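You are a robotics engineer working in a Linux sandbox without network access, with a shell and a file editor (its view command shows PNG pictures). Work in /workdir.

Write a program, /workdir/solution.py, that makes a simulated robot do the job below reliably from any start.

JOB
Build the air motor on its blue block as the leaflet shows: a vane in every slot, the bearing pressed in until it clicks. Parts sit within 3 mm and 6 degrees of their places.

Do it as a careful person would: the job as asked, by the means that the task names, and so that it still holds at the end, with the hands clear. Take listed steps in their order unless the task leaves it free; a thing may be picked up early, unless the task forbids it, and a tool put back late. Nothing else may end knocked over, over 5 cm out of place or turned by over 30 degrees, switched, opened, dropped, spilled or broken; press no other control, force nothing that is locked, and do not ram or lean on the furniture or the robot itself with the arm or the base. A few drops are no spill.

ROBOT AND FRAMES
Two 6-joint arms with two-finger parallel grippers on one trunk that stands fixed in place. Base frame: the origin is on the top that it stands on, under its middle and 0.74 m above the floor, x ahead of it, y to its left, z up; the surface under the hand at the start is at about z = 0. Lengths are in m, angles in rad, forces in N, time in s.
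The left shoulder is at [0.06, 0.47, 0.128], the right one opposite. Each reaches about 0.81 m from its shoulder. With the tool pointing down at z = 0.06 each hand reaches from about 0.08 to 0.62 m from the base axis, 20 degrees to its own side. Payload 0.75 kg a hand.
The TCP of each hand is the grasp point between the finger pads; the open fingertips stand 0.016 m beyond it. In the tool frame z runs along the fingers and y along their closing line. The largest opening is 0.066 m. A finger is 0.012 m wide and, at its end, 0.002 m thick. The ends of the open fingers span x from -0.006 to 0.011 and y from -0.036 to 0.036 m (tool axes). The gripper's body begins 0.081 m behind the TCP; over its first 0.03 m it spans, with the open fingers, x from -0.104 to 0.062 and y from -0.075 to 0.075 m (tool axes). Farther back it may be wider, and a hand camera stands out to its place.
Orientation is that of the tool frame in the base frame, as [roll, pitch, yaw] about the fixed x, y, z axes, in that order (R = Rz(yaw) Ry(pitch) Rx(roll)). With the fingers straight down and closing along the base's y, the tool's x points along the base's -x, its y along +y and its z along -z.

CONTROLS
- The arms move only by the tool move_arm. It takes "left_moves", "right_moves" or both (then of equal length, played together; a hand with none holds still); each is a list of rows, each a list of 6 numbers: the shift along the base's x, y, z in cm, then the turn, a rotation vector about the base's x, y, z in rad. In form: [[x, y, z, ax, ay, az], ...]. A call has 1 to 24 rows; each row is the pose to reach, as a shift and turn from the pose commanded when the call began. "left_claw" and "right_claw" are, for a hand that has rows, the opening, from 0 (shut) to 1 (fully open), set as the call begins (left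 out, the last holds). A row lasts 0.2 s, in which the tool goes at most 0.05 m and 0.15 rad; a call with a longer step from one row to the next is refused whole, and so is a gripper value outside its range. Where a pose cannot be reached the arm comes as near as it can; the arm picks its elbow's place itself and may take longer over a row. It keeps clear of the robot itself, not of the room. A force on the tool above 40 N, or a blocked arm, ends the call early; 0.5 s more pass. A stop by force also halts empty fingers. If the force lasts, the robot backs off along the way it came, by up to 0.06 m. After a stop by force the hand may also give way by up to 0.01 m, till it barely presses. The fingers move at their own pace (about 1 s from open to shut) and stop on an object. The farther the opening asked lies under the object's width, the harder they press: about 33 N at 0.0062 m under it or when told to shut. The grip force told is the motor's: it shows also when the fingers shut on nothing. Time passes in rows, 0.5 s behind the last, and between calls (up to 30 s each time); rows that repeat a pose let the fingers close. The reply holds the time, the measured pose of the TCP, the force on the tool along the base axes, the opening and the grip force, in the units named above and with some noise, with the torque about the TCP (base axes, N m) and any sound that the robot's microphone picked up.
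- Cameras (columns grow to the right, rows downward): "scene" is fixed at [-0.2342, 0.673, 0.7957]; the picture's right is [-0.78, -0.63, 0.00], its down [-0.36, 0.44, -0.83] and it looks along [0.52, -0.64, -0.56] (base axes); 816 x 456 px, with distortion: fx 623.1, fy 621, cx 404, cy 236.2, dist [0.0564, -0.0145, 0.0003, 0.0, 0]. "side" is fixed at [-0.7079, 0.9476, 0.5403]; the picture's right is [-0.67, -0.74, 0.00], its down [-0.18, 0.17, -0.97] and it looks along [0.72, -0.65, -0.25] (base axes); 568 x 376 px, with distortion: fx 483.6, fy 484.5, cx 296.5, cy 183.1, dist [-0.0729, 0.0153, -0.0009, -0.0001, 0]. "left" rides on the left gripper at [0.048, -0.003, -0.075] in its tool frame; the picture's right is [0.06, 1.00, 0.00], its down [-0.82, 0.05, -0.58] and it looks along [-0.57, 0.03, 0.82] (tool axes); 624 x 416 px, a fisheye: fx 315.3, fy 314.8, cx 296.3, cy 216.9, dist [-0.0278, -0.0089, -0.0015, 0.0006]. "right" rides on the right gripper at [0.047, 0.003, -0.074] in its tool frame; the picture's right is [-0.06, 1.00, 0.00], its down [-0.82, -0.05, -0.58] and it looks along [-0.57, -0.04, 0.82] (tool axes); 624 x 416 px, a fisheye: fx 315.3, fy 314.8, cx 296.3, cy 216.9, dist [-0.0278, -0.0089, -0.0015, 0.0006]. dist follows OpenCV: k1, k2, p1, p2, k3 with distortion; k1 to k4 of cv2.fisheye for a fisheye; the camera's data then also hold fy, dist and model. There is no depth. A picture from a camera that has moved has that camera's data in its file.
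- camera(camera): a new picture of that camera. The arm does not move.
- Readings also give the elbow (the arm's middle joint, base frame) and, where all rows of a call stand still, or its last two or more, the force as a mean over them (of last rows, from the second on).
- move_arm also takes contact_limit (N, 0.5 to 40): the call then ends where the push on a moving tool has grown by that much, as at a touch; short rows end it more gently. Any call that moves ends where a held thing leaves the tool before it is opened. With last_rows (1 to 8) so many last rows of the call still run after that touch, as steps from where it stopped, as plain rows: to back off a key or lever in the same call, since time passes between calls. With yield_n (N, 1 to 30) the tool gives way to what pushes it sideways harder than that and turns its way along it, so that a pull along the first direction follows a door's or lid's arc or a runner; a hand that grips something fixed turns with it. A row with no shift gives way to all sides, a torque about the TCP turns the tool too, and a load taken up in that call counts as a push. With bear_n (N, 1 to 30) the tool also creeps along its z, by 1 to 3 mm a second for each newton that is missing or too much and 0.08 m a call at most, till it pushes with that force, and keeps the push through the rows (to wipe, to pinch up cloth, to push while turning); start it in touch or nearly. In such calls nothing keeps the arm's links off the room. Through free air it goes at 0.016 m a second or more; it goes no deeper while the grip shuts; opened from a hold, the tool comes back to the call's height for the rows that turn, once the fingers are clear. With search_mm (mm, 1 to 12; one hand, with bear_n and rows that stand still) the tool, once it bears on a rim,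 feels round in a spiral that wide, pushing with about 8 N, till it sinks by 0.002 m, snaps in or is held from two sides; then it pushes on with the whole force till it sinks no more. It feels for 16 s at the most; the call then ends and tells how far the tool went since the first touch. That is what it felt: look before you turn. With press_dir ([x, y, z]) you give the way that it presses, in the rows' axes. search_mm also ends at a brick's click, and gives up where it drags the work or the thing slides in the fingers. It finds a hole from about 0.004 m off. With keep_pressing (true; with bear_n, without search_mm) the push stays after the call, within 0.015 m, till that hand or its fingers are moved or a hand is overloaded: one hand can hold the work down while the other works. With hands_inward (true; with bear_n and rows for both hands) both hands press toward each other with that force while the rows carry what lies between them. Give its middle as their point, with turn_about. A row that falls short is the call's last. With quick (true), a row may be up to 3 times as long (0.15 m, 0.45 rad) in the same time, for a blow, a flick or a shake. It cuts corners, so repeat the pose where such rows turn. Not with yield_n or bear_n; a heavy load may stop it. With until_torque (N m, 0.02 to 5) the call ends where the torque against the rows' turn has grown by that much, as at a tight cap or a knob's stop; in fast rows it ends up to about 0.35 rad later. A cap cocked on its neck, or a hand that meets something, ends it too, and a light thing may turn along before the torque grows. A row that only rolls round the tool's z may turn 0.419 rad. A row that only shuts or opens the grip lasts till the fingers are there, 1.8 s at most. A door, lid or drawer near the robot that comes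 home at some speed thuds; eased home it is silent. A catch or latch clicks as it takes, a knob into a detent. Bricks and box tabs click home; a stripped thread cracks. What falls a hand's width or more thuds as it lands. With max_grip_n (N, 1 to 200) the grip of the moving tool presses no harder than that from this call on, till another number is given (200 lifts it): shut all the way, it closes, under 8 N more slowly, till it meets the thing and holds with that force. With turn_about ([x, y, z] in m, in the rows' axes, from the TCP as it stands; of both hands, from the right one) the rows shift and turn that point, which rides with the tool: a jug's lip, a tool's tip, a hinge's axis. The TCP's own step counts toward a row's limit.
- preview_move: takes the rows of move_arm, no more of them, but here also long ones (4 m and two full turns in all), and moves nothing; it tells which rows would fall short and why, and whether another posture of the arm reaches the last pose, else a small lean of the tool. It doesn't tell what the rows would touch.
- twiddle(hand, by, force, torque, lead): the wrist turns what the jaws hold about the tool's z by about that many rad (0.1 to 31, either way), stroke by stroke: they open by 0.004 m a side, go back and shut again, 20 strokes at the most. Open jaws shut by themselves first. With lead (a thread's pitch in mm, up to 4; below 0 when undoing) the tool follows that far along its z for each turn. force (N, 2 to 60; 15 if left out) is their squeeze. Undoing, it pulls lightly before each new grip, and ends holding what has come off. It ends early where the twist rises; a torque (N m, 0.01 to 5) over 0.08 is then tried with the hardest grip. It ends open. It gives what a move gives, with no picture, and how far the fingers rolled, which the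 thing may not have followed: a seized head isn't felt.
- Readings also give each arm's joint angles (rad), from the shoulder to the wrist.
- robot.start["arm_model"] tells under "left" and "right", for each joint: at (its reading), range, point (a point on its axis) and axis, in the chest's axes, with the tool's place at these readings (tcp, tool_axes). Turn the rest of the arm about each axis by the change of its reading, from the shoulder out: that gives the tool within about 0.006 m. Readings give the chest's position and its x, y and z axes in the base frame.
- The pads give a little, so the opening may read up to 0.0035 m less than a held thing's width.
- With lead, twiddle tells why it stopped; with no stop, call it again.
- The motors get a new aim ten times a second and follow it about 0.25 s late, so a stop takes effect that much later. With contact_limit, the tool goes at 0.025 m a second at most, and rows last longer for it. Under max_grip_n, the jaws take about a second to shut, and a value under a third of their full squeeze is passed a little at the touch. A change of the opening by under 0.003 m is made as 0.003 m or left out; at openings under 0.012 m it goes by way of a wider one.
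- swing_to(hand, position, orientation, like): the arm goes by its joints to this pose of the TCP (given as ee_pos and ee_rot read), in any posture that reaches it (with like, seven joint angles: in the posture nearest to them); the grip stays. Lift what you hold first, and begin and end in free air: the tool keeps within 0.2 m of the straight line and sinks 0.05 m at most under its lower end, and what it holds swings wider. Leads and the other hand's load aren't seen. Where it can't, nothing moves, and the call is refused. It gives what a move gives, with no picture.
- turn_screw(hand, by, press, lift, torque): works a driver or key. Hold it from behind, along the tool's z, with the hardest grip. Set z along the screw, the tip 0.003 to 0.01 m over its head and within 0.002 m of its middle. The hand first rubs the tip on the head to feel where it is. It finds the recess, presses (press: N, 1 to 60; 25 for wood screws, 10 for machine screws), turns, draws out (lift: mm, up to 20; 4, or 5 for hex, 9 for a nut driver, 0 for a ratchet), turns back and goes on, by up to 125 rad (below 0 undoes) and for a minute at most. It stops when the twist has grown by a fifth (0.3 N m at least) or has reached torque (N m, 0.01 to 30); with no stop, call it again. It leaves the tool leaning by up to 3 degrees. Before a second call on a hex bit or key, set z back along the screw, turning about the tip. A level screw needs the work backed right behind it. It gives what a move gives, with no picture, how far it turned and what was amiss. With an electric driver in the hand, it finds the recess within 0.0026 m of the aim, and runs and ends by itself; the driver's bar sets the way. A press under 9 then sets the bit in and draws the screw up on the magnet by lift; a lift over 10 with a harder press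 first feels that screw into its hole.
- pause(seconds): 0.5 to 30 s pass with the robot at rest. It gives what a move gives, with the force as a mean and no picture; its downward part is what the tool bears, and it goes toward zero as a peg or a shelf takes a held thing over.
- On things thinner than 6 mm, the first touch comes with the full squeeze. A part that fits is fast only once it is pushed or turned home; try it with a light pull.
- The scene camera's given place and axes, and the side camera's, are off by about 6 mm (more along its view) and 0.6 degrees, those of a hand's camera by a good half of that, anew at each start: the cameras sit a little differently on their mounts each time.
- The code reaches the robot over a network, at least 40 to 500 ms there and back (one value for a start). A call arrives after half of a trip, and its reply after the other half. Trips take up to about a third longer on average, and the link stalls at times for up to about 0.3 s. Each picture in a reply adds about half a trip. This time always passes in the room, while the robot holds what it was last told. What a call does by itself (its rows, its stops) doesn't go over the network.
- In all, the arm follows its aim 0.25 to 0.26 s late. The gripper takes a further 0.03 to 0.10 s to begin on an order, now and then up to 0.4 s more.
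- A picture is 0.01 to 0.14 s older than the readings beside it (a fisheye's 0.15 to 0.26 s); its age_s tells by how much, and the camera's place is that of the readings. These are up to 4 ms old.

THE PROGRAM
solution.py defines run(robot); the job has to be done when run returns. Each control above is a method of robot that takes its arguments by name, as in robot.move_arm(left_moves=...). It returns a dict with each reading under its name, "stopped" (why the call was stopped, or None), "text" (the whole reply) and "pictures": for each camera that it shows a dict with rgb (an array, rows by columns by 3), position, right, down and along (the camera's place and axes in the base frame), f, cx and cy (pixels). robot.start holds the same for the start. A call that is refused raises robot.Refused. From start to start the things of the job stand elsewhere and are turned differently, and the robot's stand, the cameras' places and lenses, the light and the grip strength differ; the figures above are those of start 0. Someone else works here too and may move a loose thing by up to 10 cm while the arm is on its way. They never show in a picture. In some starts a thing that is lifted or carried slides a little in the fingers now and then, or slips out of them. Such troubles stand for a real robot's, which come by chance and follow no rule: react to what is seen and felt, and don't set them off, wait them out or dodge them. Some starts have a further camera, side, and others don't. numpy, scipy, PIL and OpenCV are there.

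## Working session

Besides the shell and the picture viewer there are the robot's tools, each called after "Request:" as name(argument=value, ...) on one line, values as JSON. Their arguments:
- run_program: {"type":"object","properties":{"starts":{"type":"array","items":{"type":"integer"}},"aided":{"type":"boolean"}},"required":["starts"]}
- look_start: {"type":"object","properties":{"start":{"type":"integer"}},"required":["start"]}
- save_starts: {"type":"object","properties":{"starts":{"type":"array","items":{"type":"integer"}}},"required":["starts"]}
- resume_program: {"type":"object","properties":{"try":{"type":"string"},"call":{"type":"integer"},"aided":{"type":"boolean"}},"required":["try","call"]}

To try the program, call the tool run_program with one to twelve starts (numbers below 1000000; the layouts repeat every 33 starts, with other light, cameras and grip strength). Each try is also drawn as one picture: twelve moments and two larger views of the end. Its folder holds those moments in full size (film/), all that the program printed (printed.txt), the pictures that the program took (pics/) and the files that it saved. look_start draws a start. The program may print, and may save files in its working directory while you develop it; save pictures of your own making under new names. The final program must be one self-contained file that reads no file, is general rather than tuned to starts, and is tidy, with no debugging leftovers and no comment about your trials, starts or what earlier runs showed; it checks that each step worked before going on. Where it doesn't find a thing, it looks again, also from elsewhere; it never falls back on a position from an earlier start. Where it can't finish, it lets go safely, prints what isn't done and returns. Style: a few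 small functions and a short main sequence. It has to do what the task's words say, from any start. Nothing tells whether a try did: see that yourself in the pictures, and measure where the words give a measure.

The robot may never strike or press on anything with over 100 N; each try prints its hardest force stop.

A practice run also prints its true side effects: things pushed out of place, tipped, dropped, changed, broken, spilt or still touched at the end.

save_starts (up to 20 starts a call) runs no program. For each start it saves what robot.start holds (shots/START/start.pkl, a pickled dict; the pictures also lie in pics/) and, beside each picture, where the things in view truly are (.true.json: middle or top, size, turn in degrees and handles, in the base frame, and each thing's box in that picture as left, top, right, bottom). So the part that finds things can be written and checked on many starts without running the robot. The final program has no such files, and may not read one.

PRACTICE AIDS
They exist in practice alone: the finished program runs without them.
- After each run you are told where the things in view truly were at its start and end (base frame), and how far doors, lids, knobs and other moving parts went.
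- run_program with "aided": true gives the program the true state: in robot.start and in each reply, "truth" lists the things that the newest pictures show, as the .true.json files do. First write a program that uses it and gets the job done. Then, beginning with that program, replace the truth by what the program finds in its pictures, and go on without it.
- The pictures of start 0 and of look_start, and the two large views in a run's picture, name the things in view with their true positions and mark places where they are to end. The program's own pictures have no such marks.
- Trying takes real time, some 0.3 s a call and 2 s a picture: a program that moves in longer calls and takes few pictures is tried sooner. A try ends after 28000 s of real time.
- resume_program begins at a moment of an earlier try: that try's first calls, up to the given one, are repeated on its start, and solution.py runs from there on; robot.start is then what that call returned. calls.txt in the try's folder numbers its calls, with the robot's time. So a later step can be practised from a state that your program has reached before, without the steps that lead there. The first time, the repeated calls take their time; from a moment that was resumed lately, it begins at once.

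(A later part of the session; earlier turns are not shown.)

View /workdir/v/a.png

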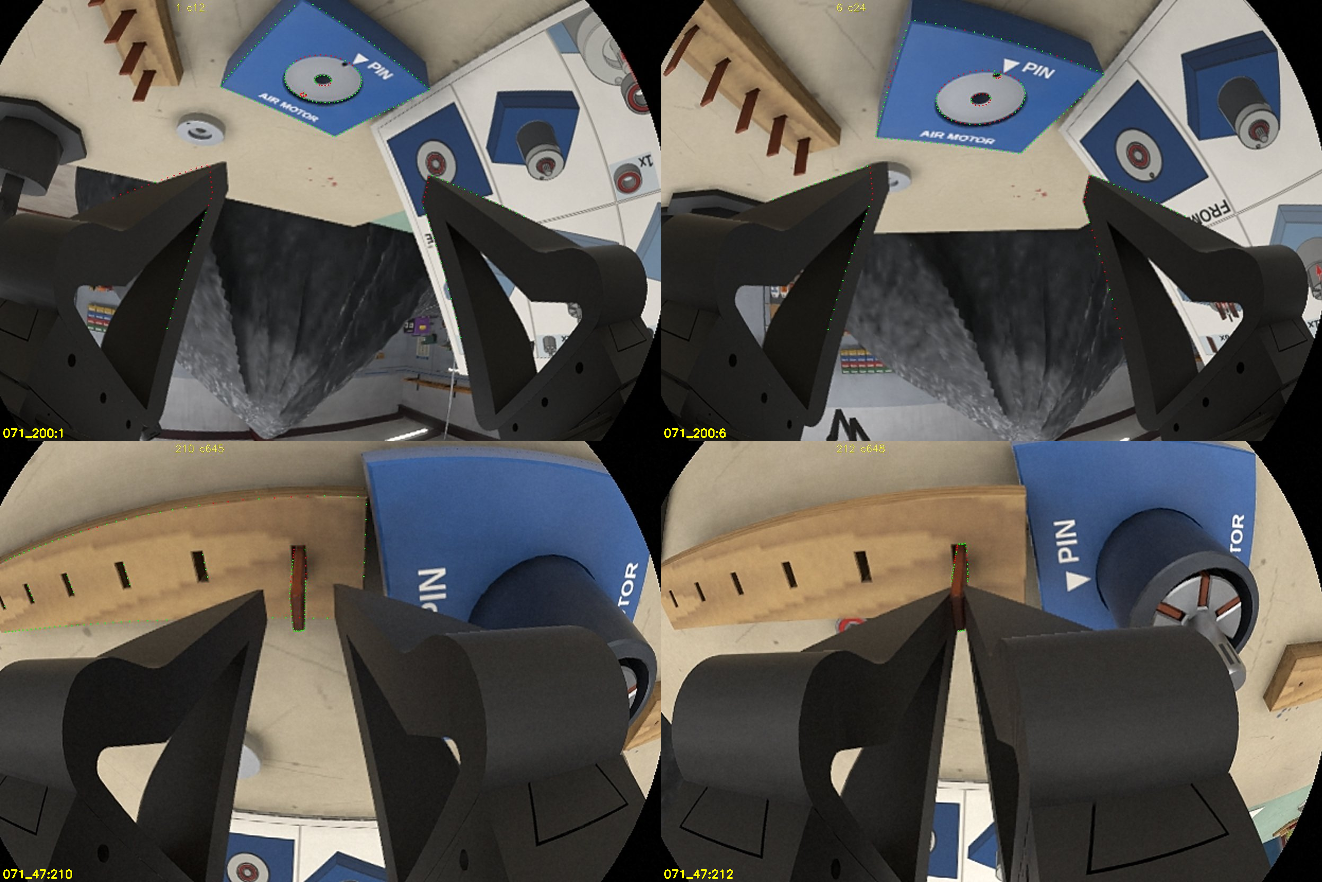

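```bash
cd /workdir && cp -r src src_ctx14 && wc -l src/*.py && cat src/a_geometry.py src/b_pictures.py
```

```text
  115 src/a_geometry.py
  130 src/b_pictures.py
  303 src/c_outlines.py
  288 src/d_arm.py
  285 src/e_finding.py
  674 src/f_steps.py
 1795 total
"""Builds the air motor on its blue block: pin and cylinder, rotor, six vanes, front plate, bearing."""
import re
from contextlib import suppress
from functools import partial
from itertools import product, takewhile
from operator import itemgetter

import cv2
import numpy as np
from scipy.linalg import block_diag
from scipy.spatial import KDTree
from scipy.spatial.transform import Rotation

MM = 1e-3
TURN = 2 * np.pi
first = itemgetter(0)


class Trouble(Exception):
    """A step could not be finished."""


class OutOfReach(Trouble):
    """No grip takes a part from where it stands to its place."""


class Slid(Trouble):
    """The held part has moved far in the fingers."""


# ---------------------------------------------------------------- poses

def pose(shift=(0, 0, 0), turn=(0, 0, 0)):
    """Homogeneous matrix from a shift and a rotation vector."""
    T = np.eye(4)
    T[:3, :3] = cv2.Rodrigues(np.array(turn, float))[0]
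    T[:3, 3] = shift
    return T


def flat(x, y, yaw, z=0.0):
    return pose((x, y, z), (0, 0, yaw))


def up(height):
    return pose((0, 0, height))


def spin(yaw):
    return pose(turn=(0, 0, yaw))


def inverse(T):
    U = np.eye(4)
    U[:3, :3] = T[:3, :3].T
    U[:3, 3] = -T[:3, 3] @ T[:3, :3]
    return U


def apply(T, points):
    return np.asarray(points, float) @ T[:3, :3].T + T[:3, 3]


def turn_of(T):
    return Rotation.from_matrix(T[:3, :3]).as_rotvec()


def yaw_of(T):
    return np.arctan2(T[1, 0] - T[0, 1], T[0, 0] + T[1, 1])


def tilt_of(T):
    return np.arccos(np.clip(T[2, 2], -1, 1))


def bearing_of(vector):
    return np.arctan2(vector[1], vector[0])


def wrap(angle, period=TURN):
    return (angle + period / 2) % period - period / 2


def pointing_down(yaw, lean=0.0):
    """Tool orientation whose camera looks towards yaw; the fingers lean that way by lean."""
    return spin(yaw) @ pose(turn=(0, np.pi - lean, 0))


# ---------------------------------------------------------------- arm geometry

UPPER_ARM, FOREARM, HAND = np.array([0.06, 0, 0.3]), 0.3, 0.2
LOWEST = np.array([-3.0, -1.25, 0.25, -2.9, 0.2, -2.95])
HIGHEST = np.array([3.0, 1.19, 3.0, 2.9, 2.14, 2.95])


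def tool_at(shoulder, q):
    """TCP pose for the six joint angles."""
    upper = pose(shoulder, (0, 0, q[0])) @ pose(turn=(0, q[1], 0))
    wrist = upper @ pose(UPPER_ARM, (0, q[2], 0)) @ pose((0, 0, FOREARM), (0, 0, q[3])) @ pose(turn=(0, q[4], 0))
    return wrist @ pose((0, 0, HAND), (0, 0, q[5]))


def joints_for(shoulder, T):
    """Joint angles (elbow up) for a TCP pose; NaN where it is out of reach."""
    w = T[:3, 3] - HAND * T[:3, 2] - shoulder
    d, upper = np.linalg.norm(w), np.linalg.norm(UPPER_ARM)
    if not 0.02 < d < upper + FOREARM:
        return np.full(6, np.nan)
    waist, slope = bearing_of(w), np.arctan2(np.hypot(w[0], w[1]), w[2])
    lift = slope - np.arccos((upper ** 2 + d * d - FOREARM ** 2) / (2 * upper * d)) - np.arctan2(*UPPER_ARM[::2])
    fore = slope + np.arccos((FOREARM ** 2 + d * d - upper ** 2) / (2 * FOREARM * d))
    M = (spin(waist) @ pose(turn=(0, fore, 0))).T @ T
    return np.array([waist, lift, fore - lift, bearing_of(M[:, 2]), tilt_of(M), np.arctan2(M[2, 1], -M[2, 0])])


# ---------------------------------------------------------------- pictures

class Picture:
    def __init__(self, data):
        self.rgb = np.asarray(data['rgb']).astype(np.float32)
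        self.eye = pose(data['position'])
        self.eye[:3, :3] = Rotation.from_matrix(np.array([data[k] for k in ('right', 'down', 'along')]).T).as_matrix()
        self.focal = np.array([data['f'], data.get('fy', data['f'])])
        self.middle = np.array([data['cx'], data['cy']])
        self.dist = np.append(data.get('dist', []), np.zeros(5))
        self.fisheye = data.get('model') == 'fisheye'
        self.mask = np.zeros(self.rgb.shape[:2], np.float32)
        self.mask[3:-3, 3:-3] = 1
        if self.fisheye:
            v, u = np.indices(self.mask.shape)
            self.mask[np.hypot(u - self.middle[0], v - self.middle[1]) > self.focal[0]] = 0

    def pixels(self, X):
        """Pixels of points given in the camera's frame."""
        k = self.dist
        if self.fisheye:
            r = np.hypot(X[..., 0], X[..., 1]) + 1e-12
            t = np.minimum(np.arctan2(r, X[..., 2]), 1.4)
            gain = t * np.polyval([k[3], k[2], k[1], k[0], 1], t * t) / r
            return X[..., :2] * gain[..., None] * self.focal + self.middle
        xy = np.clip(X[..., :2] / np.maximum(X[..., 2:], 1e-3), -1.2, 1.2)
        gain = np.polyval([k[4], k[1], k[0], 1], np.sum(xy * xy, -1))
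        return xy * gain[..., None] * self.focal + self.middle

    def sample(self, image, uv):
        uv = uv.astype(np.float32)
        return cv2.remap(image, uv[..., 0], uv[..., 1], cv2.INTER_LINEAR, borderMode=cv2.BORDER_CONSTANT)

    def cover(self, X):
        """Masks the picture from a finger's outline down to the lower edge."""
        uv = self.pixels(X)
        polygon = np.vstack([uv, [uv[-1, 0], 999], [uv[0, 0], 999]]).round().astype(np.int32)
        cv2.fillPoly(self.mask, [polygon], 0)
        cv2.polylines(self.mask, [polygon], False, 0, 5)

    def blank(self, points):
        """Masks the part of the picture that these points of the room span."""
        uv = self.pixels(apply(inverse(self.eye), points)).round().astype(np.int32)
        cv2.fillConvexPoly(self.mask, cv2.convexHull(uv), 0)

    def edges(self, outline, reach):
        """The strongest fitting edge within reach pixels across each point of an outline in the camera's frame."""
        uv = self.pixels(outline[:, :3])
        along = self.pixels(outline[:, :3] + 1e-4 * outline[:, 3:6]) - uv
        along /= np.linalg.norm(along, axis=-1, keepdims=True) + 1e-12
        normal = along[:, ::-1] * [-1, 1]
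        steps = np.arange(-reach - 2.5, reach + 2.51, 0.5)
        grid = uv[:, None] + steps[:, None] * normal[:, None]
        profile = sum(self.sample(self.rgb, grid + k * along[:, None]) for k in (-1, 0, 1)) / 3
        kernel = np.arange(-2, 2.1, 0.5)
        kernel = -kernel * np.exp(-kernel ** 2)
        fall = np.lib.stride_tricks.sliding_window_view(profile, 9, axis=1) @ (2 * kernel / np.abs(kernel).sum())
        free = self.sample(self.mask, grid[:, 4:-4]) > 0.99
        strength, steps = contrast(fall, outline[:, None, 6:]), steps[4:-4]
        a, b, c = strength[:, :-2], strength[:, 1:-1], strength[:, 2:]
        peaks = np.sqrt(np.maximum(b - 3, 0)) * (b >= a) * (b > c) * free[:, 1:-1]
        best = np.arange(len(uv)), np.argmax(peaks * np.exp(-0.5 * (steps[1:-1] / reach) ** 2), 1)
        a, b, c = a[best], b[best], c[best]
        offset = steps[best[1] + 1] + 0.25 * np.clip((a - c) / np.minimum(a - 2 * b + c, -1e-6), -1, 1)
        return uv + offset[:, None] * normal, normal, free[:, len(steps) // 2], np.minimum(peaks[best] ** 2 / 15, 1)


def contrast(fall, colours):
    """How far a colour falls: along the given weights, or in any way where these are zero."""
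    grey = fall.mean(-1)
    anyway = np.sqrt(grey ** 2 + 2 * np.sum((fall - grey[..., None]) ** 2, -1))
    return np.where(np.any(colours != 0, -1), np.sum(fall * colours, -1), anyway)


def in_sight(points, eye, drums):
    """Which points an eye sees past upright drums (radius, low, high in mm)."""
    ray, clear = eye - points, np.ones(len(points), bool)
    for radius, low, high in (np.reshape(drums, (-1, 3)) + [-0.4, 0.4, -0.4]) * MM:
        enters, leaves = np.clip(np.sort((np.array([[low], [high]]) - points[:, 2]) / (ray[:, 2] + 1e-12), 0), 0, 1)
        nearest = np.clip(-np.sum(points[:, :2] * ray[:, :2], 1) / (np.sum(ray[:, :2] ** 2, 1) + 1e-12), enters, leaves)
        clear &= (enters == leaves) | (np.linalg.norm(points[:, :2] + nearest[:, None] * ray[:, :2], axis=1) > radius)
    return clear


def visible_outlines(things, frames):
    """Each thing's outline in its own frame, without what the others hide of it."""
    outlines = []
    for thing, frame in zip(things, frames):
        outline = thing.outline(inverse(frame)[:3, 3] / MM)
        for other, back in zip(things, map(inverse, frames)):
            if other is not thing:
                points = apply(back @ frame, outline[:, :3])
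                outline = outline[(points[:, 2] > other.deck * MM) & in_sight(points, back[:3, 3], other.drums)]
        outlines.append(outline)
    return outlines


def adjust(picture, things, frames, cov, reaches):
    """Fits x, with prior covariance cov, so that the things' outlines at frames(x) lie on the picture's edges.

    Each outline may also look a little thicker or thinner than it is.
    Returns x, its covariance, and for each thing how many outline points are in view, how many fit,
    and how clearly its level edges show, which are the ones that tell of a slide in the fingers.
    """
    n, count = len(cov), len(things)
    root, z = np.linalg.cholesky(cov) @ np.eye(n, n + count), np.zeros(n + count)
    for reach in reaches:
        outlines = visible_outlines(things, frames(root @ z))
        owner = np.repeat(np.arange(count), [len(outline) for outline in outlines])
        found, normal, seen, strength = picture.edges(np.vstack(list(map(placed, frames(root @ z), outlines))), reach)

        def misses(y):
            points = np.vstack([apply(T, outline[:, :3]) for T, outline in zip(frames(root @ y), outlines)])
            return np.sum((picture.pixels(points) - found) * normal, 1) + 0.25 * y[n + owner]

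        before = misses(z)
        J = np.stack([(misses(z + d) - before) / 1e-3 for d in 1e-3 * np.eye(len(z))], 1)
        step = np.zeros(len(z))
        for scale in reach / np.array([2, 3, 4, 4]):
            weight = (seen & (strength > 0)) / (1 + ((before + J @ step) / scale) ** 2) ** 2 / scale ** 2
            H = (J.T * weight) @ J + np.eye(len(z))
            step = -np.linalg.solve(H, (J.T * weight) @ before + z)
        z = z + step
    fits, level = seen & (strength > 0) & (np.abs(misses(z)) < 1), normal[:, 1] ** 2
    counts = [(int(seen[own].sum()), int(fits[own].sum()),
               (fits * strength)[own] @ level[own] / (seen[own] @ level[own] + 4))
              for own in owner == np.arange(count)[:, None]]
    return root @ z, root @ np.linalg.inv(H) @ root.T, counts
```

```bash
cd /workdir && cat src/c_outlines.py src/d_arm.py
```

```text
# ---------------------------------------------------------------- outlines (sizes in mm)

ANY, BRIGHT = np.zeros(3), np.ones(3) / 3
BLUE, RED, BRASS, BROWN = np.array([[-1, 0, 1], [1, -0.5, -0.5], [0.6, 0, -1.2], [1, -1.4, 0]])
STEEL = np.array([0, 0, 1.0])
ROTOR_DRUMS = ((19.3, 12, 56), (6, 0, 82))
HOLDER_SLOTS = 36 * (np.arange(6) - 2.5)


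def curve(points, tangents, colour):
    """Outline rows: point, tangent, and the colour that falls from the tangent's left to its right."""
    return np.hstack([points * MM, np.broadcast_to(tangents, points.shape), np.broadcast_to(colour, points.shape)])


def arc(middle, radius, colour, n, start=0.0, end=TURN):
    a = start + (end - start) * (np.arange(n) + 0.5) / n
    out = np.stack([np.cos(a), np.sin(a), 0 * a], 1)
    return curve(np.array(middle) + radius * out, np.cross([0, 0, 1], out), colour)


def line(a, b, colour, n):
    a, b = np.array(a, float), np.array(b, float)
    return curve(a + (b - a) * (np.arange(n)[:, None] + 0.5) / n, (b - a) / np.linalg.norm(b - a), colour)


def oblong(x, y, z, colour, spacing):
    corners = np.array([(x, -y, z), (x, y, z), (-x, y, z), (-x, -y, z), (x, -y, z)])
    return np.vstack([line(a, b, colour, max(1, int(np.linalg.norm(b - a) / spacing)))
                      for a, b in zip(corners, corners[1:])])


def flanks(eye, radius, low, high, colour, n, foot=0):
    """The two lines where an eye sees the side of an upright round bar end, and foot points of its lower rim."""
    half = np.arccos(min(radius / (np.hypot(eye[0], eye[1]) + 1e-9), 1))
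    ends = bearing_of(eye) + np.array([-half, half])
    (x0, x1), (y0, y1) = radius * np.cos(ends), radius * np.sin(ends)
    rows = np.vstack([line((x1, y1, low), (x1, y1, high), colour, n), line((x0, y0, high), (x0, y0, low), colour, n),
                      arc((0, 0, low), radius, colour, foot, *ends)])
    return rows if half > 0.3 else rows[:0]


def box_rim(eye, half, colour, spacing):
    """The rim of a box that stands on the origin, as an eye sees it."""
    half, middle = np.array(half), np.array([0, 0, half[2]])
    faces = np.vstack([np.eye(3), -np.eye(3)])
    facing = faces @ (eye - middle) > np.tile(half, 2)
    rows = []
    for front in faces[facing]:
        for back in faces[~facing]:
            along, centre = np.cross(front, back) * half, middle + (front + back) * half
            if along.any():
                rows.append(line(centre - along, centre + along, colour, max(int(2 * np.abs(along).max() / spacing), 6)))
    return np.vstack(rows)


def placed(T, outline):
    return np.hstack([apply(T, outline[:, :3]), outline[:, 3:6] @ T[:3, :3].T, outline[:, 6:]])


def block_outline(eye):
    return np.vstack([oblong(60, 55, 34, BLUE, 5), arc((0, 0, 31.55), 28.66, [1, 0, 0], 50),
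                      arc((0, 0, 31.55), 6.3, -BRIGHT, 16), arc((0, 24.7, 31.55), 2.17, -BRIGHT, 10)])


def pin_hole(z):
    """Both rims of the chamfer; either may show more clearly."""
    return np.vstack([arc((0, 24.7, z), radius, -BRIGHT, 9) for radius in (2.22, 2.85)])


def cylinder_outline(eye):
    bottom = arc((0, -2.95, 0), 23.4, ANY, 30)
    through = np.linalg.norm(bottom[:, :2] / MM * (1 - 45 / eye[2]) + eye[:2] * 45 / eye[2] - [0, -2.95], axis=1) < 22
    return np.vstack([arc((0, 0, 45), 28.9, ANY, 50), arc((0, -2.95, 45), 23.7, ANY, 30), bottom[through],
                      pin_hole(45), flanks(eye, 29, 0, 45, ANY, 8, 16)])


def rotor_face(rim):
    sector = np.vstack([line((8.7, 2.2, 56), (18.4, 2.2, 56), BRIGHT, 4), line((18.4, -2.2, 56), (8.7, -2.2, 56), BRIGHT, 4),
                        arc((0, 0, 56), 19.35, rim, 5, 0.2, TURN / 6 - 0.2)])
    return np.vstack([placed(spin(k * TURN / 6), sector) for k in range(6)])


def rotor_outline(eye):
    outline = np.vstack([rotor_face(ANY), arc((0, 0, 83), 4.9, ANY, 14), flanks(eye, 6, 59, 80, ANY, 6),
                         flanks(eye, 19.6, 12.3, 55, ANY, 6, 20)])
    return outline[in_sight(outline[:, :3], eye * MM, ROTOR_DRUMS)]


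def lying_rotor_outline(eye):
    near = bearing_of(eye)
    outline = np.vstack([flanks(eye, 19.8, 14, 54, ANY, 7), flanks(eye, 6, 60, 81, ANY, 9),
                         *[arc((0, 0, z), radius, ANY, n, near - 1.3, near + 1.3)
                           for z, radius, n in ((12.3, 19.7, 15), (55.8, 19.7, 15), (82.7, 5.2, 6))]])
    return outline[in_sight(outline[:, :3], eye * MM, ROTOR_DRUMS)]


def lying_rotor_pattern():
    shaft = placed(flat(0.028, 0, 0), oblong(13.5, 5.5, 22, BLUE, 2.5))
    body = placed(flat(-0.0075, 0, 0), oblong(22, 17, 30, BLUE, 4))
    return [shaft[shaft[:, 0] > 0.015], body[(body[:, 0] < 0.014) | (np.abs(body[:, 1]) > 0.007)]]


def lying_cylinder_outline(eye):
    near = bearing_of(eye)
    ends = [arc((0, 0, z), 28.9, ANY, 24, near - 1.35, near + 1.35) for z in (0, 45) if (eye[2] - z) * (z - 1) < 0]
    faces = [arc((0, 0, z), 28.9, ANY, 24, near + 1.45, near + TURN - 1.45) for z in (0, 45) if (eye[2] - z) * (z - 1) >= 0]
    return np.vstack([flanks(eye, 29, 1, 44, ANY, 16), *ends, *faces])


def plate_outline(eye):
    return np.vstack([arc((0, 0, 11.6), 28.9, ANY, 50), arc((0, 0, 11.6), 14.5, -BRIGHT, 30),
                      arc((0, 0, 6.1), 6.47, ANY, 14), pin_hole(12), flanks(eye, 29, 0.5, 11, ANY, 1, 18)])


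def bearing_outline(eye):
    return np.vstack([arc((0, 0, 8), 11.5, RED, 36), arc((0, 0, 8), 8.23, -RED, 26), arc((0, 0, 8), 6.42, ANY, 16)])


def pin_outline(eye):
    near, far = bearing_of(eye), bearing_of(-eye)
    return np.vstack([arc((0, 0, 0.2), 1.6, ANY, 7, near - 1, near + 1), flanks(eye, 2, 1, 20, ANY, 7),
                      arc((0, 0, 68), 1.6, BRASS, 7, far - 1, far + 1), flanks(eye, 2, 21, 67, BRASS, 17)])


def vane_outline(eye):
    return box_rim(eye, (5.5, 1.5, 22), BROWN, 2.2)


def pin_stand_outline(eye):
    return np.vstack([oblong(65, 32, 19, -BLUE, 5), arc((-30, 0, 19), 6.4, -BRIGHT, 16)])


def vane_holder_outline(eye):
    near = [(x, np.copysign(1, eye[0] - x)) for x in HOLDER_SLOTS]
    slots = [line((x + 2.45 * side, -6 * side, 18), (x + 2.45 * side, 6 * side, 18), -BRIGHT, 4) for x, side in near]
    return np.vstack([oblong(112, 23, 18, -BLUE, 5), *slots])


def finger_edges(opening, sign):
    """Corners along one finger's silhouette in the hand camera, in the tool frame."""
    corners = np.array([(-31.9, 8.5, -69.4), (-16.64, 4.21, -27.05), (-1.36, -0.08, 15.27), (8.56, 0.33, 16.43),
                        (14.77, 15.39, -15.99), (21, 30.5, -48.4)])
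    return (corners + [0, opening / MM / 2, 0]) * [1, sign, 1]


def fingers_outline(opening):
    return np.vstack([line(*finger_edges(opening, sign)[k:k + 2], sign * BRIGHT, n)
                      for sign in (1, -1) for k, n in ((1, 16), (2, 6), (3, 16))])


def leaflet_rows(half, shares, n):
    """Level lines across the leaflet at some shares of its height."""
    return np.vstack([line((-half, 153 * k - 96, 262 * k), (half, 153 * k - 96, 262 * k), ANY, n) for k in shares])


def leaflet_outline(eye):
    return leaflet_rows(210, np.linspace(0, 1, 16), 22)


# ---------------------------------------------------------------- the things

TRUNK = np.vstack([arc((-0.33 * np.clip(z - 90, 0, 480), 0, z), 54 if z < 60 else 30 if z < 100 else 22,
                       ANY, 24 if z < 100 else 12) for z in range(10, 700, 20)])[:, :3]
TIPS = pose((0.0036, 0, 0.012))
SIXTH = TURN / 6
SLOTS, ALL_ROUND = np.arange(6) * SIXTH, np.arange(24) * TURN / 24
ROUND_SIDES = [spin(yaw) for yaw in ALL_ROUND]
FLAT_SIDES = [flat(x, 0, yaw) for x in (0.003, -0.003) for yaw in (0, np.pi)]
LYING = np.array([1, 1, 0.1, 1, 1, 20]) * MM
SLIDING = np.array([1.2, 0.3, 2.5, 15, 70, 25]) * MM
STANDING = np.array([0.4, 0.4, 0.3, 30, 30, 0]) * MM


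class Thing:
    """Something seen by its outline. Its pose counts from its parent: the table (None), a hand or another thing.

    drums are its solid round parts (radius, low, high), and deck hides what sticks in it below that height.
    pattern holds the level edges to search for, at the given turns and step.
    mark is a hole (middle, radius) that tells how it is turned, among the multiples of an angle.
    size is a part's width between the fingers, its height, the height at which it is held and the opening to take it with.
    fallen lists how it may lie other than upright.
    """

    play = LYING

    def __init__(self, name, outline, drums=(), deck=-np.inf, pattern=(), turns=(0,), step=0.002, mark=None,
                 size=(0, 0, 0, 0)):
        self.name, self.outline, self.drums, self.deck = name, outline, drums, deck
        self.pattern, self.turns, self.step, self.mark, self.fallen = pattern, turns, step, mark, []
        self.width, self.height, self.hold, self.opening = np.array(size) * MM
        self.sides = ROUND_SIDES if drums else FLAT_SIDES
        self.put(None, None, np.zeros(6))

    def put(self, parent, at, spread):
        self.parent, self.at, self.cov = parent, at, np.diag(np.square(spread) + 1e-12)
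        self.seen, self.fitting, self.clarity, self.found = 0, 0, 0, False
        return self

    def doubt(self, share):
        self.cov = self.cov + np.diag(np.square(share * (SLIDING if self.held else self.play)))

    def shifted(self, x):
        """Held things slide and turn about the fingertips, others about their own origin."""
        change = pose(x[:3], x[3:])
        return TIPS @ change @ inverse(TIPS) @ self.at if self.held else self.at @ change

    @property
    def held(self):
        return isinstance(self.parent, Arm)

    @property
    def lying(self):
        return self.parent in self.fallen

    @property
    def base(self):
        """The thing that stands on the table and carries this one."""
        return self.parent.base if isinstance(self.parent, Thing) else self

    @property
    def known(self):
        return self.base.at is not None

    @property
    def pose(self):
        return self.at if self.parent is None else self.parent.pose @ self.at

    @property
    def points(self):
        rims = [arc((0, 0, z), radius, ANY, 16) for radius, low, high in self.drums for z in (high, (low + high) / 2)]
        return apply(self.pose, np.vstack([self.outline(np.array([200, 100, 300])), *rims])[:, :3])

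    @property
    def share(self):
        return self.fitting / (self.seen + 4)


class Fallen(Thing):
    """The look of a part that has tipped over by an angle, with its foot at a place. Its flat pattern tips with it."""

    def __init__(self, name, outline, foot, angle, pattern):
        self.laid = pose(np.array(foot) * MM, (0, angle, 0))
        if angle < np.pi / 2:
            self.play, pattern = np.array([2, 2, 5, 1, 100, 100]) * MM, [placed(self.laid, np.vstack(pattern))]
            pattern[0][:, 2] = pattern[0][:, 2].round(2)
        super().__init__(name, partial(self.tipped, outline), pattern=pattern, turns=np.arange(0, TURN, 0.15))

    def tipped(self, outline, eye):
        return placed(self.laid, outline(apply(inverse(self.laid), eye * MM) / MM))


class Bench:
    """The two arms and what is known of the things on the table."""

    def __init__(self, robot):
        self.robot, self.arms = robot, [Arm(robot, side, self) for side in ('right', 'left')]
        self.leaflet = Thing('leaflet', leaflet_outline, turns=np.arange(-2.1, -1, 0.04))
        self.block = Thing('block', block_outline, deck=33, turns=np.arange(0, np.pi, 0.06), step=0.003,
                           pattern=[oblong(60, 55, 34, BLUE, 8), arc((0, 0, 32), 29, -BLUE, 30)],
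                           mark=((0, 24.7, 31.5), 2.2, np.pi / 2), size=(120, 34, 0, 0))
        self.holder = Thing('vane holder', vane_holder_outline, deck=19, turns=np.arange(0, np.pi, 0.04), step=0.003,
                            pattern=[oblong(112, 23, 18, -BLUE, 7)], size=(46, 18, 11, 60))
        self.stand = Thing('pin stand', pin_stand_outline, deck=20, turns=np.arange(0, np.pi, 0.06), step=0.003,
                           pattern=[oblong(65, 32, 19, -BLUE, 7)], mark=((-30, 0, 19), 6.4, np.pi))
        self.cylinder = Thing('cylinder', cylinder_outline, [(29, 0, 45)], turns=np.arange(8) * TURN / 8, pattern=[
            arc((0, 0, 45), 29, -BRIGHT, 30), arc((0, 0, 0), 29, -BRIGHT, 30), arc((0, 0, 45), 29, BLUE, 24),
            arc((0, -3, 45), 23.5, -BLUE, 24)], mark=((0, 24.7, 45), 2.2, 0.01), size=(58, 45, 30, 66))
        self.plate = Thing('front plate', plate_outline, [(28.7, 0, 12)], step=0.0015, pattern=[
            arc((0, 0, 12), 29, BLUE, 40), arc((0, 0, 12), 29, BRIGHT, 30), arc((0, 0, 6), 6.5, -BRIGHT, 12)],
            mark=((0, 24.7, 12), 2.2, 0.01), size=(57.5, 12, 6.5, 66))
        self.rotor = Thing('rotor', rotor_outline, ROTOR_DRUMS, turns=np.arange(8) * TURN / 48, step=0.0015,
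                           pattern=[rotor_face(STEEL), arc((0, 0, 56), 19.5, BLUE, 24)], size=(12, 83, 70, 34))
        self.rotor.fallen = [Fallen('lying rotor', lying_rotor_outline, (-41.5, 0, 20), np.pi / 2, lying_rotor_pattern())]
        self.cylinder.fallen = [Fallen('lying cylinder', lying_cylinder_outline, (-22.5, 0, 29), np.pi / 2, [
            oblong(x, y, 29, -BRIGHT, 5) for x, y in ((23, 29), (27, 32))])]
        self.plate.fallen = [Fallen('leaning plate', plate_outline, (0, 0, z), angle, [
            arc((0, 0, 12), 29, BRIGHT, 30), arc((0, 0, 12), 14.5, -BRIGHT, 14), arc((0, 0, 6), 6.5, -BRIGHT, 14)])
            for z, angle in ((54, 0.8), (18, 0.7), (10, 0.35))]
        self.bearing = Thing('bearing', bearing_outline, [(13.8, 0, 8)], step=0.0012, size=(28, 8, 6, 46),
                             pattern=[arc((0, 0, 8), 11.8, RED, 30), arc((0, 0, 8), 7.8, -RED, 20)])
        self.loose = [self.block, self.holder, self.stand, self.cylinder, self.plate, self.rotor, self.bearing]
        self.pin = Thing('pin', pin_outline, [(2, 0, 68)], size=(4, 68, 27, 24))
        self.pin.put(self.stand, pose((0.038, 0, 0.005)), STANDING * 1.5)
        self.vanes = [Thing('vane', vane_outline, size=(3, 44, 36, 20)) for _ in HOLDER_SLOTS]
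        for vane, x in zip(self.vanes, HOLDER_SLOTS):
            vane.put(self.holder, flat(x * MM, 0, np.pi / 2, 0.006), STANDING + LYING * [0.4, 0.4, 0, 0, 0, 2])
        self.things, self.stack = [self.leaflet, *self.loose, self.pin, *self.vanes], [self.block]
        self.movable = [self.holder, self.cylinder, self.plate, self.bearing]

    @property
    def carried(self):
        return [thing for thing in self.things if thing.held]

    def nearest(self, point):
        """The arm that carries something, or else the one nearest to a point."""
        return min([part.parent for part in self.carried] or self.arms, key=lambda arm: np.linalg.norm(arm.shoulder - point))

    def obstacles(self, but=None):
        """Points on the robot's trunk and on the known things that are not in a hand, but for one and what it bears."""
        return np.vstack([TRUNK, *[thing.points for thing in self.things
                                   if thing.known and not thing.held and but not in (thing, thing.base)]])
< truncated lines 302-308 >
... = np.array([[3, 15, 10, 3, 5, 5], [0, -2, 14, 0, 0, 0]]) * 1e-3
STIFFNESS = np.array([45, 230, 230, 20, 45, 10])
GENTLY = np.array([0.3, 0.7, 0.7, 0.3, 0.7, 0.3])
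CRUISING, LEVELS = 0.2, np.arange(0.05, 0.36, 0.03)
BODY = np.array([[(-24, -80, -120), (28, 80, -76)], [(-115, -22, -170), (0, 22, -76)], [(-40, -40, -240), (40, 40, -76)],
                 [(30, -30, -150), (67, 30, -62)]]) * MM


def gap_to_hand(points, shut, opened, load):
    """The least distance of points in the tool frame from a load's boxes and from the gripper between two openings."""
    points = np.column_stack([points[:, 0], np.abs(points[:, 1]), points[:, 2]])
    rise = np.clip(0.016 - points[:, 2:], 0, 0.08)
    finger = ([-0.0014, shut / 2, -0.076] + rise * [-0.36, 0, 0],
              [0.0086, opened / 2 + 0.002, 0.016] + rise * [0.19, 0.45, 0])
    return min(np.linalg.norm(points - np.clip(points, *box), axis=1).min(initial=0.05) for box in (finger, *BODY, *load))


def rows_between(a, b):
    """How many rows it takes from one posture to another at an easy pace."""
    poses = [tool_at(np.zeros(3), q) for q in np.linspace(a, b, 5)]
    steps = [inverse(T) @ U for T, U in zip(poses, poses[1:])]
    most = max(max(np.linalg.norm(step[:3, 3]) / 0.036, np.linalg.norm(turn_of(step)) / 0.13) for step in steps)
    return max(4 * most, abs(a[2] - b[2]) / 0.18)


def drawn_in(q):
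    return np.array([q[0], -0.35, 1.95, 0, 1.55, q[5]])


def path_through(*corners):
    """Postures a row apart."""
    return [q for a, b in zip(corners, corners[1:]) for q in np.linspace(a, b, 3 + int(rows_between(a, b)))]


class Arm:
    """One arm with its camera. It learns how the true hand differs from the readings and from the commands."""

    def __init__(self, robot, side, bench):
        self.robot, self.side, self.bench, self.reply = robot, side, bench, robot.start
        self.shoulder = np.add(robot.start['chest position'], robot.start['arm_model'][side]['point'][1])
        self.command = self.reading
        self.mount = inverse(self.reading) @ Picture(robot.start['pictures'][side]).eye
        self.errors, self.slack = np.zeros(14), np.zeros(6)
        self.aim, self.lag, self.way = self.joints, LAG, np.zeros(6)
        self.parked, self.mishaps = False, []

    @property
    def reading(self):
        T = pose(self.reply[self.side + '_ee_pos'])
        T[:3, :3] = Rotation.from_euler('xyz', self.reply[self.side + '_ee_rot']).as_matrix()
        return T

    @property
    def joints(self):
        return joints_for(self.shoulder, self.reading)

    @property
    def opening(self):
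        return self.reply[self.side + '_gripper_width']

    @property
    def push(self):
        return self.reply[self.side + '_ft_force'][2]

    @property
    def pose(self):
        return self.hand_at(self.joints + self.slack, self.errors)

    def hand_at(self, q, errors):
        """True hand pose for joint readings; errors are six joint offsets, two sags and the camera's seat."""
        sag = [0, errors[6] * np.sin(q[1] + 0.2), errors[7] * np.sin(q[1] + q[2]), 0, 0, 0]
        return tool_at(self.shoulder, q + errors[:6] + sag)

    def readings_for(self, T):
        q = joints_for(self.shoulder, T)
        return q - self.errors[:6] - [0, self.errors[6] * np.sin(q[1] + 0.2), self.errors[7] * np.sin(q[1] + q[2]), 0, 0, 0]

    def eye_at(self, hand, errors):
        return hand @ self.mount @ pose(errors[8:11], errors[11:14])

    # seeing

    def picture(self, fingers_hidden=True):
        picture = Picture(self.robot.camera(camera=self.side)['pictures'][self.side])
        picture.eye = self.eye_at(self.pose, self.errors)
        for sign in (1, -1) if fingers_hidden else ():
            corners = finger_edges(self.opening, sign) + np.outer([2, 2, 1, 0, 0, 0], [0, sign, 0])
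            rim = np.vstack([line(a, b, ANY, 8) for a, b in zip(corners, corners[1:])])[:, :3]
            picture.cover(apply(inverse(picture.eye) @ self.pose, rim))
        return picture

    def frames(self, things, errors, slack, shifts):
        """The things in the camera's frame, for a guess at all that is unknown."""
        world = {self: self.hand_at(self.joints + slack, errors)}
        for thing, shift in zip(things, np.reshape(shifts, (-1, 6))):
            base = np.eye(4) if thing.parent is None else world[thing.parent] if thing.parent in world else thing.parent.pose
            world[thing] = base @ thing.shifted(shift)
        camera = inverse(self.eye_at(world[self], errors))
        return [camera @ world[thing] for thing in things]

    def fit(self, picture, things, reaches):
        cov = block_diag(np.eye(6) * 0.002 ** 2, *[thing.cov for thing in things])
        x, cov, counts = adjust(
            picture, things, lambda x: self.frames(things, self.errors, self.slack + x[:6], x[6:]), cov, reaches)
        for thing, count in zip(things, counts):
            thing.seen, thing.fitting, thing.clarity = count
            thing.found = thing.fitting >= max(0.45 * thing.seen - 4, 4 * thing.held) and np.sum(counts, 0)[1] >= 20
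        return x, cov

    def look(self, picture, things, reaches=FINE):
        """Measures the things (parents first) and the hand's own slack in one picture, if the lowest and topmost fit."""
        x, cov = self.fit(picture, things, reaches)
        standing = [thing for thing in things if not thing.held]
        if standing and not (standing[0].found and standing[-1].found):
            return False
        self.slack = self.slack + x[:6]
        picture.eye = self.eye_at(self.pose, self.errors)
        for k, thing in enumerate(things):
            own = slice(6 + 6 * k, 12 + 6 * k)
            thing.at, thing.cov = thing.shifted(x[own]), cov[own, own]
        return True

    # moving

    def rows(self, poses):
        rows = [[*(100 * (T[:3, 3] - self.command[:3, 3])), *turn_of(T @ inverse(self.command))] for T in poses]
        return {self.side + '_moves': np.array(rows).tolist()}

    def admits(self, T):
        """Whether a pose is so far from the arm's own base that the robot goes there, with a little to spare."""
        inward = (self.shoulder - T[:3, 3]) * [1, 1, 0]
        if np.linalg.norm(inward) > 0.26:
            return True
        down = [self.over(pose(0.03 * inward) @ T, height) for height in (0.1, -0.003)]
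        way = [*np.linspace(drawn_in(self.aim), drawn_in(down[0]), 6), *np.linspace(drawn_in(down[0]), down[0], 4), down[1]]
        return 'fall short' not in self.robot.preview_move(**self.rows([tool_at(self.shoulder, q) for q in way]))['text']

    def send(self, poses, **options):
        """Plays poses as rows; tells whether they ran to their end."""
        try:
            self.reply = self.robot.move_arm(**self.rows(poses), **options)
        except self.robot.Refused as refusal:
            raise Trouble(f'a move was refused: {refusal}')
        self.command = poses[-1]
        stopped = self.reply['stopped'] or np.abs(joints_for(self.shoulder, self.command) - self.joints)[:3].max() > 0.2
        if stopped and not self.reply['stopped']: print('STOPPED short', joints_for(self.shoulder, self.command), self.joints)  #D
        if stopped or 'bear_n' in options:
            self.take_up()
        return not stopped

    def take_up(self):
        """Reckons the command anew from the readings."""
        self.aim = self.joints + self.slack
        self.command = tool_at(self.shoulder, self.aim + self.way * FRICTION - self.lag)

    def give(self, q):
        """How far each joint gives for a newton from below."""
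        heights = np.array([tool_at(self.shoulder, q + turn)[2, 3] for turn in 1e-4 * np.eye(6)])
        return (heights - tool_at(self.shoulder, q)[2, 3]) / 1e-4 / STIFFNESS

    def follow(self, waypoints, load=0, **options):
        """Goes through joint readings; each joint is commanded ahead by as much as friction and a load hold it back.

        A stretched arm goes slowly, as its friction then reads as a large force.
        """
        if np.isnan(waypoints).any():
            raise Trouble('a place is out of reach')
        poses, q, rest = [], joints_for(self.shoulder, self.command), self.aim
        for self.aim in waypoints:
            turning = np.abs(self.aim - rest) > 0.002
            self.way, rest = np.where(turning, np.sign(self.aim - rest), self.way), np.where(turning, self.aim, rest)
            goal = np.clip(self.aim + self.way * FRICTION - self.lag - load * self.give(self.aim), LOWEST, HIGHEST)
            n = 1 + int(rows_between(q, goal) / np.clip((min(q[2], goal[2]) - 0.55) / 0.6, 0.25, 1))
            poses += [tool_at(self.shoulder, q + (goal - q) * k / n) for k in range(1, n + 1)]
            q = goal
        return all(self.send(poses[k:k + 24], **options) for k in range(0, len(poses), 24))

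    def learn(self, gain=1.0):
        """Takes what the joints have fallen short of their aim as the lag to expect."""
        short = np.clip(self.lag + gain * (self.joints + self.slack - self.aim), -0.07, 0.07) - self.lag
        self.aim, self.lag = self.aim + short, self.lag + short

    def grip(self, opening):
        self.send([self.command] * 2, **{self.side + '_claw': float(np.clip(opening / OPEN, 0, 1))})

    def holds(self, part):
        return max(part.width - 0.003, 0.0009) < self.opening < part.width + 0.002

    def rise(self, height):
        way = [self.over(self.pose, step) for step in np.linspace(0, height, 2 + int(height / 0.007))[1:]]
        for stretch in np.array_split(way, 1 + (height > 0.05)):
            self.learn(GENTLY)
            self.follow(stretch)

    def over(self, T, height):
        """Joint readings for a pose raised straight up, and from the shoulder once the arm is too stretched for that."""
        for straight in np.linspace(height, 0, 12):
            q = self.readings_for(up(straight) @ T)
            if q[2] > 0.72:
                break
        return q if straight == height else self.above(q, T[2, 3] + height)

    def above(self, q, height):
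        """A posture raised till the TCP is at least that high: straight up if it is folded, else from the shoulder."""
        T, folded = self.hand_at(q, self.errors), np.clip(2 * (q[2] - 1.9), 0, 1)
        if folded and height > T[2, 3]:
            q = q + wrap(self.readings_for(up(folded * (height - T[2, 3])) @ T) - self.readings_for(T))
        for _ in range(3):
            tcp = self.hand_at(q, self.errors)[:3, 3]
            q = q - [0, max(height - tcp[2], 0) / max(np.linalg.norm(tcp - self.shoulder), 0.2), 0, 0, 0, 0]
        return q

    def way_down(self, T, height):
        """Joint readings that end at T with every joint last turning its usual way, so that friction repeats."""
        way = [self.over(T, height * share) for share in (1, 1, 1, 0.85, 0.65, 0.45, 0.28, 0.13, 0)]
        return np.array(way) - np.outer([0, 1, 0.4, 0, 0, 0, 0, 0, 0], [0.009, 0, 0, 0.01, 0, 0.012])

    def clearance(self, q, obstacles, openings=(0, OPEN), load=()):
        """The least distance of the hand and forearm from the obstacles, the table and the arm's own base."""
        hand = self.hand_at(q, self.errors)
        points = np.vstack([apply(inverse(hand), obstacles), apply(inverse(tool_at(self.shoulder, q)), TRUNK)])
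        points = points[np.all(np.abs(points + [0.02, 0, 0.07]) < [0.14, 0.13, 0.2], 1)]
        elbow = apply(pose(self.shoulder, (0, 0, q[0])) @ pose(turn=(0, q[1], 0)), UPPER_ARM)
        forearm = apply(hand, [0, 0, -HAND]) - elbow
        along = np.clip((obstacles - elbow) @ forearm / FOREARM ** 2, 0, 1)
        lowest = hand[2, 3] + np.min(BODY * hand[2, :3], axis=1).sum(1).min()
        beside = np.linalg.norm(elbow + along[:, None] * forearm - obstacles, axis=1).min() - 0.04
        x, y, z = (apply(hand, [(0, 0.075, -0.09), (0, -0.075, -0.09)]) - self.shoulder).T
        own_base = np.maximum(np.hypot(x, y) - 0.13, z - 0.025).min()
        return min(gap_to_hand(points, *openings, load), lowest, beside, own_base)

    def lifted(self, path, room):
        """A path at cruising height, but higher or lower where that gives more room; with its cost in front."""
        grid = [[self.above(q, height) for height in LEVELS] for q in path]
        costs = np.maximum(4 - 100 * np.array([list(map(room, column)) for column in grid]), 0) ** 3
        costs[[0, -1]] = np.cumsum(costs[[0, -1]], 1)
        ways = [(0, [])] * len(LEVELS)
        for column, extra in zip(grid, costs + np.maximum(LEVELS - CRUISING, 60 * (CRUISING - LEVELS))):
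            best = [min(ways[max(k - 1, 0):k + 2], key=first) for k in range(len(ways))]
            ways = [(cost + more, way + [q]) for (cost, way), more, q in zip(best, extra, column)]
        return min(ways, key=first)

    def route(self, goal):
        """A way to a posture that keeps clear, swung round at full reach or with the hand drawn in."""
        load = [apply(inverse(self.pose), part.points) for part in self.bench.carried if part.parent is self]
        boxes = [(points.min(0), points.max(0)) for points in load]
        room = partial(self.clearance, obstacles=self.bench.obstacles(), load=boxes)
        direct = [self.above(q, CRUISING) for q in path_through(self.above(self.aim, CRUISING), self.above(goal, CRUISING))]
        if min(map(room, direct)) > 0.035:
            return direct
        paths = path_through(self.aim, goal), path_through(self.aim, drawn_in(self.aim), drawn_in(goal), goal)
        return min([self.lifted(path, room) for path in paths], key=first)[1]

    def travel(self, T):
        """Goes over everything and comes down to T; the other arm makes way."""
        for other in self.bench.arms:
            if other is not self:
                other.park()
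        way = self.way_down(T, 0.025)
        if np.isnan(way).any():
            raise Trouble('a place is out of reach')
        near = np.linalg.norm(self.pose[:2, 3] - T[:2, 3]) < 0.02 and np.abs(way[0] - self.aim)[3:].max() < 0.3
        self.slack, self.lag, self.parked = np.zeros(6), LAG, False
        if not self.follow([*([] if near else self.route(way[0])), *way]):
            raise Trouble('the arm met something on its way')
        self.take_up()

    def park(self):
        if not self.parked:
            goal = np.array([0.45 * np.sign(self.shoulder[1]), -0.5, 1.7, 0, 1.9, 0])
            self.parked = self.follow([*self.route(goal), goal])

    def approach(self, T):
        self.follow(self.way_down(T, 0.018))

    def straight(self, T, step=0.004, **options):
        """Moves in a straight line from where the hand is aimed to T."""
        start = self.hand_at(self.aim, self.errors)
        shift, turn = T[:3, 3] - start[:3, 3], turn_of(inverse(start) @ T)
        n = 1 + int(max(np.linalg.norm(shift) / step, np.linalg.norm(turn) / (8 * step)))
        return self.follow([self.readings_for(pose(shift * s) @ start @ pose(turn=turn * s))
                            for s in np.arange(1, n + 1) / n], **options)
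```

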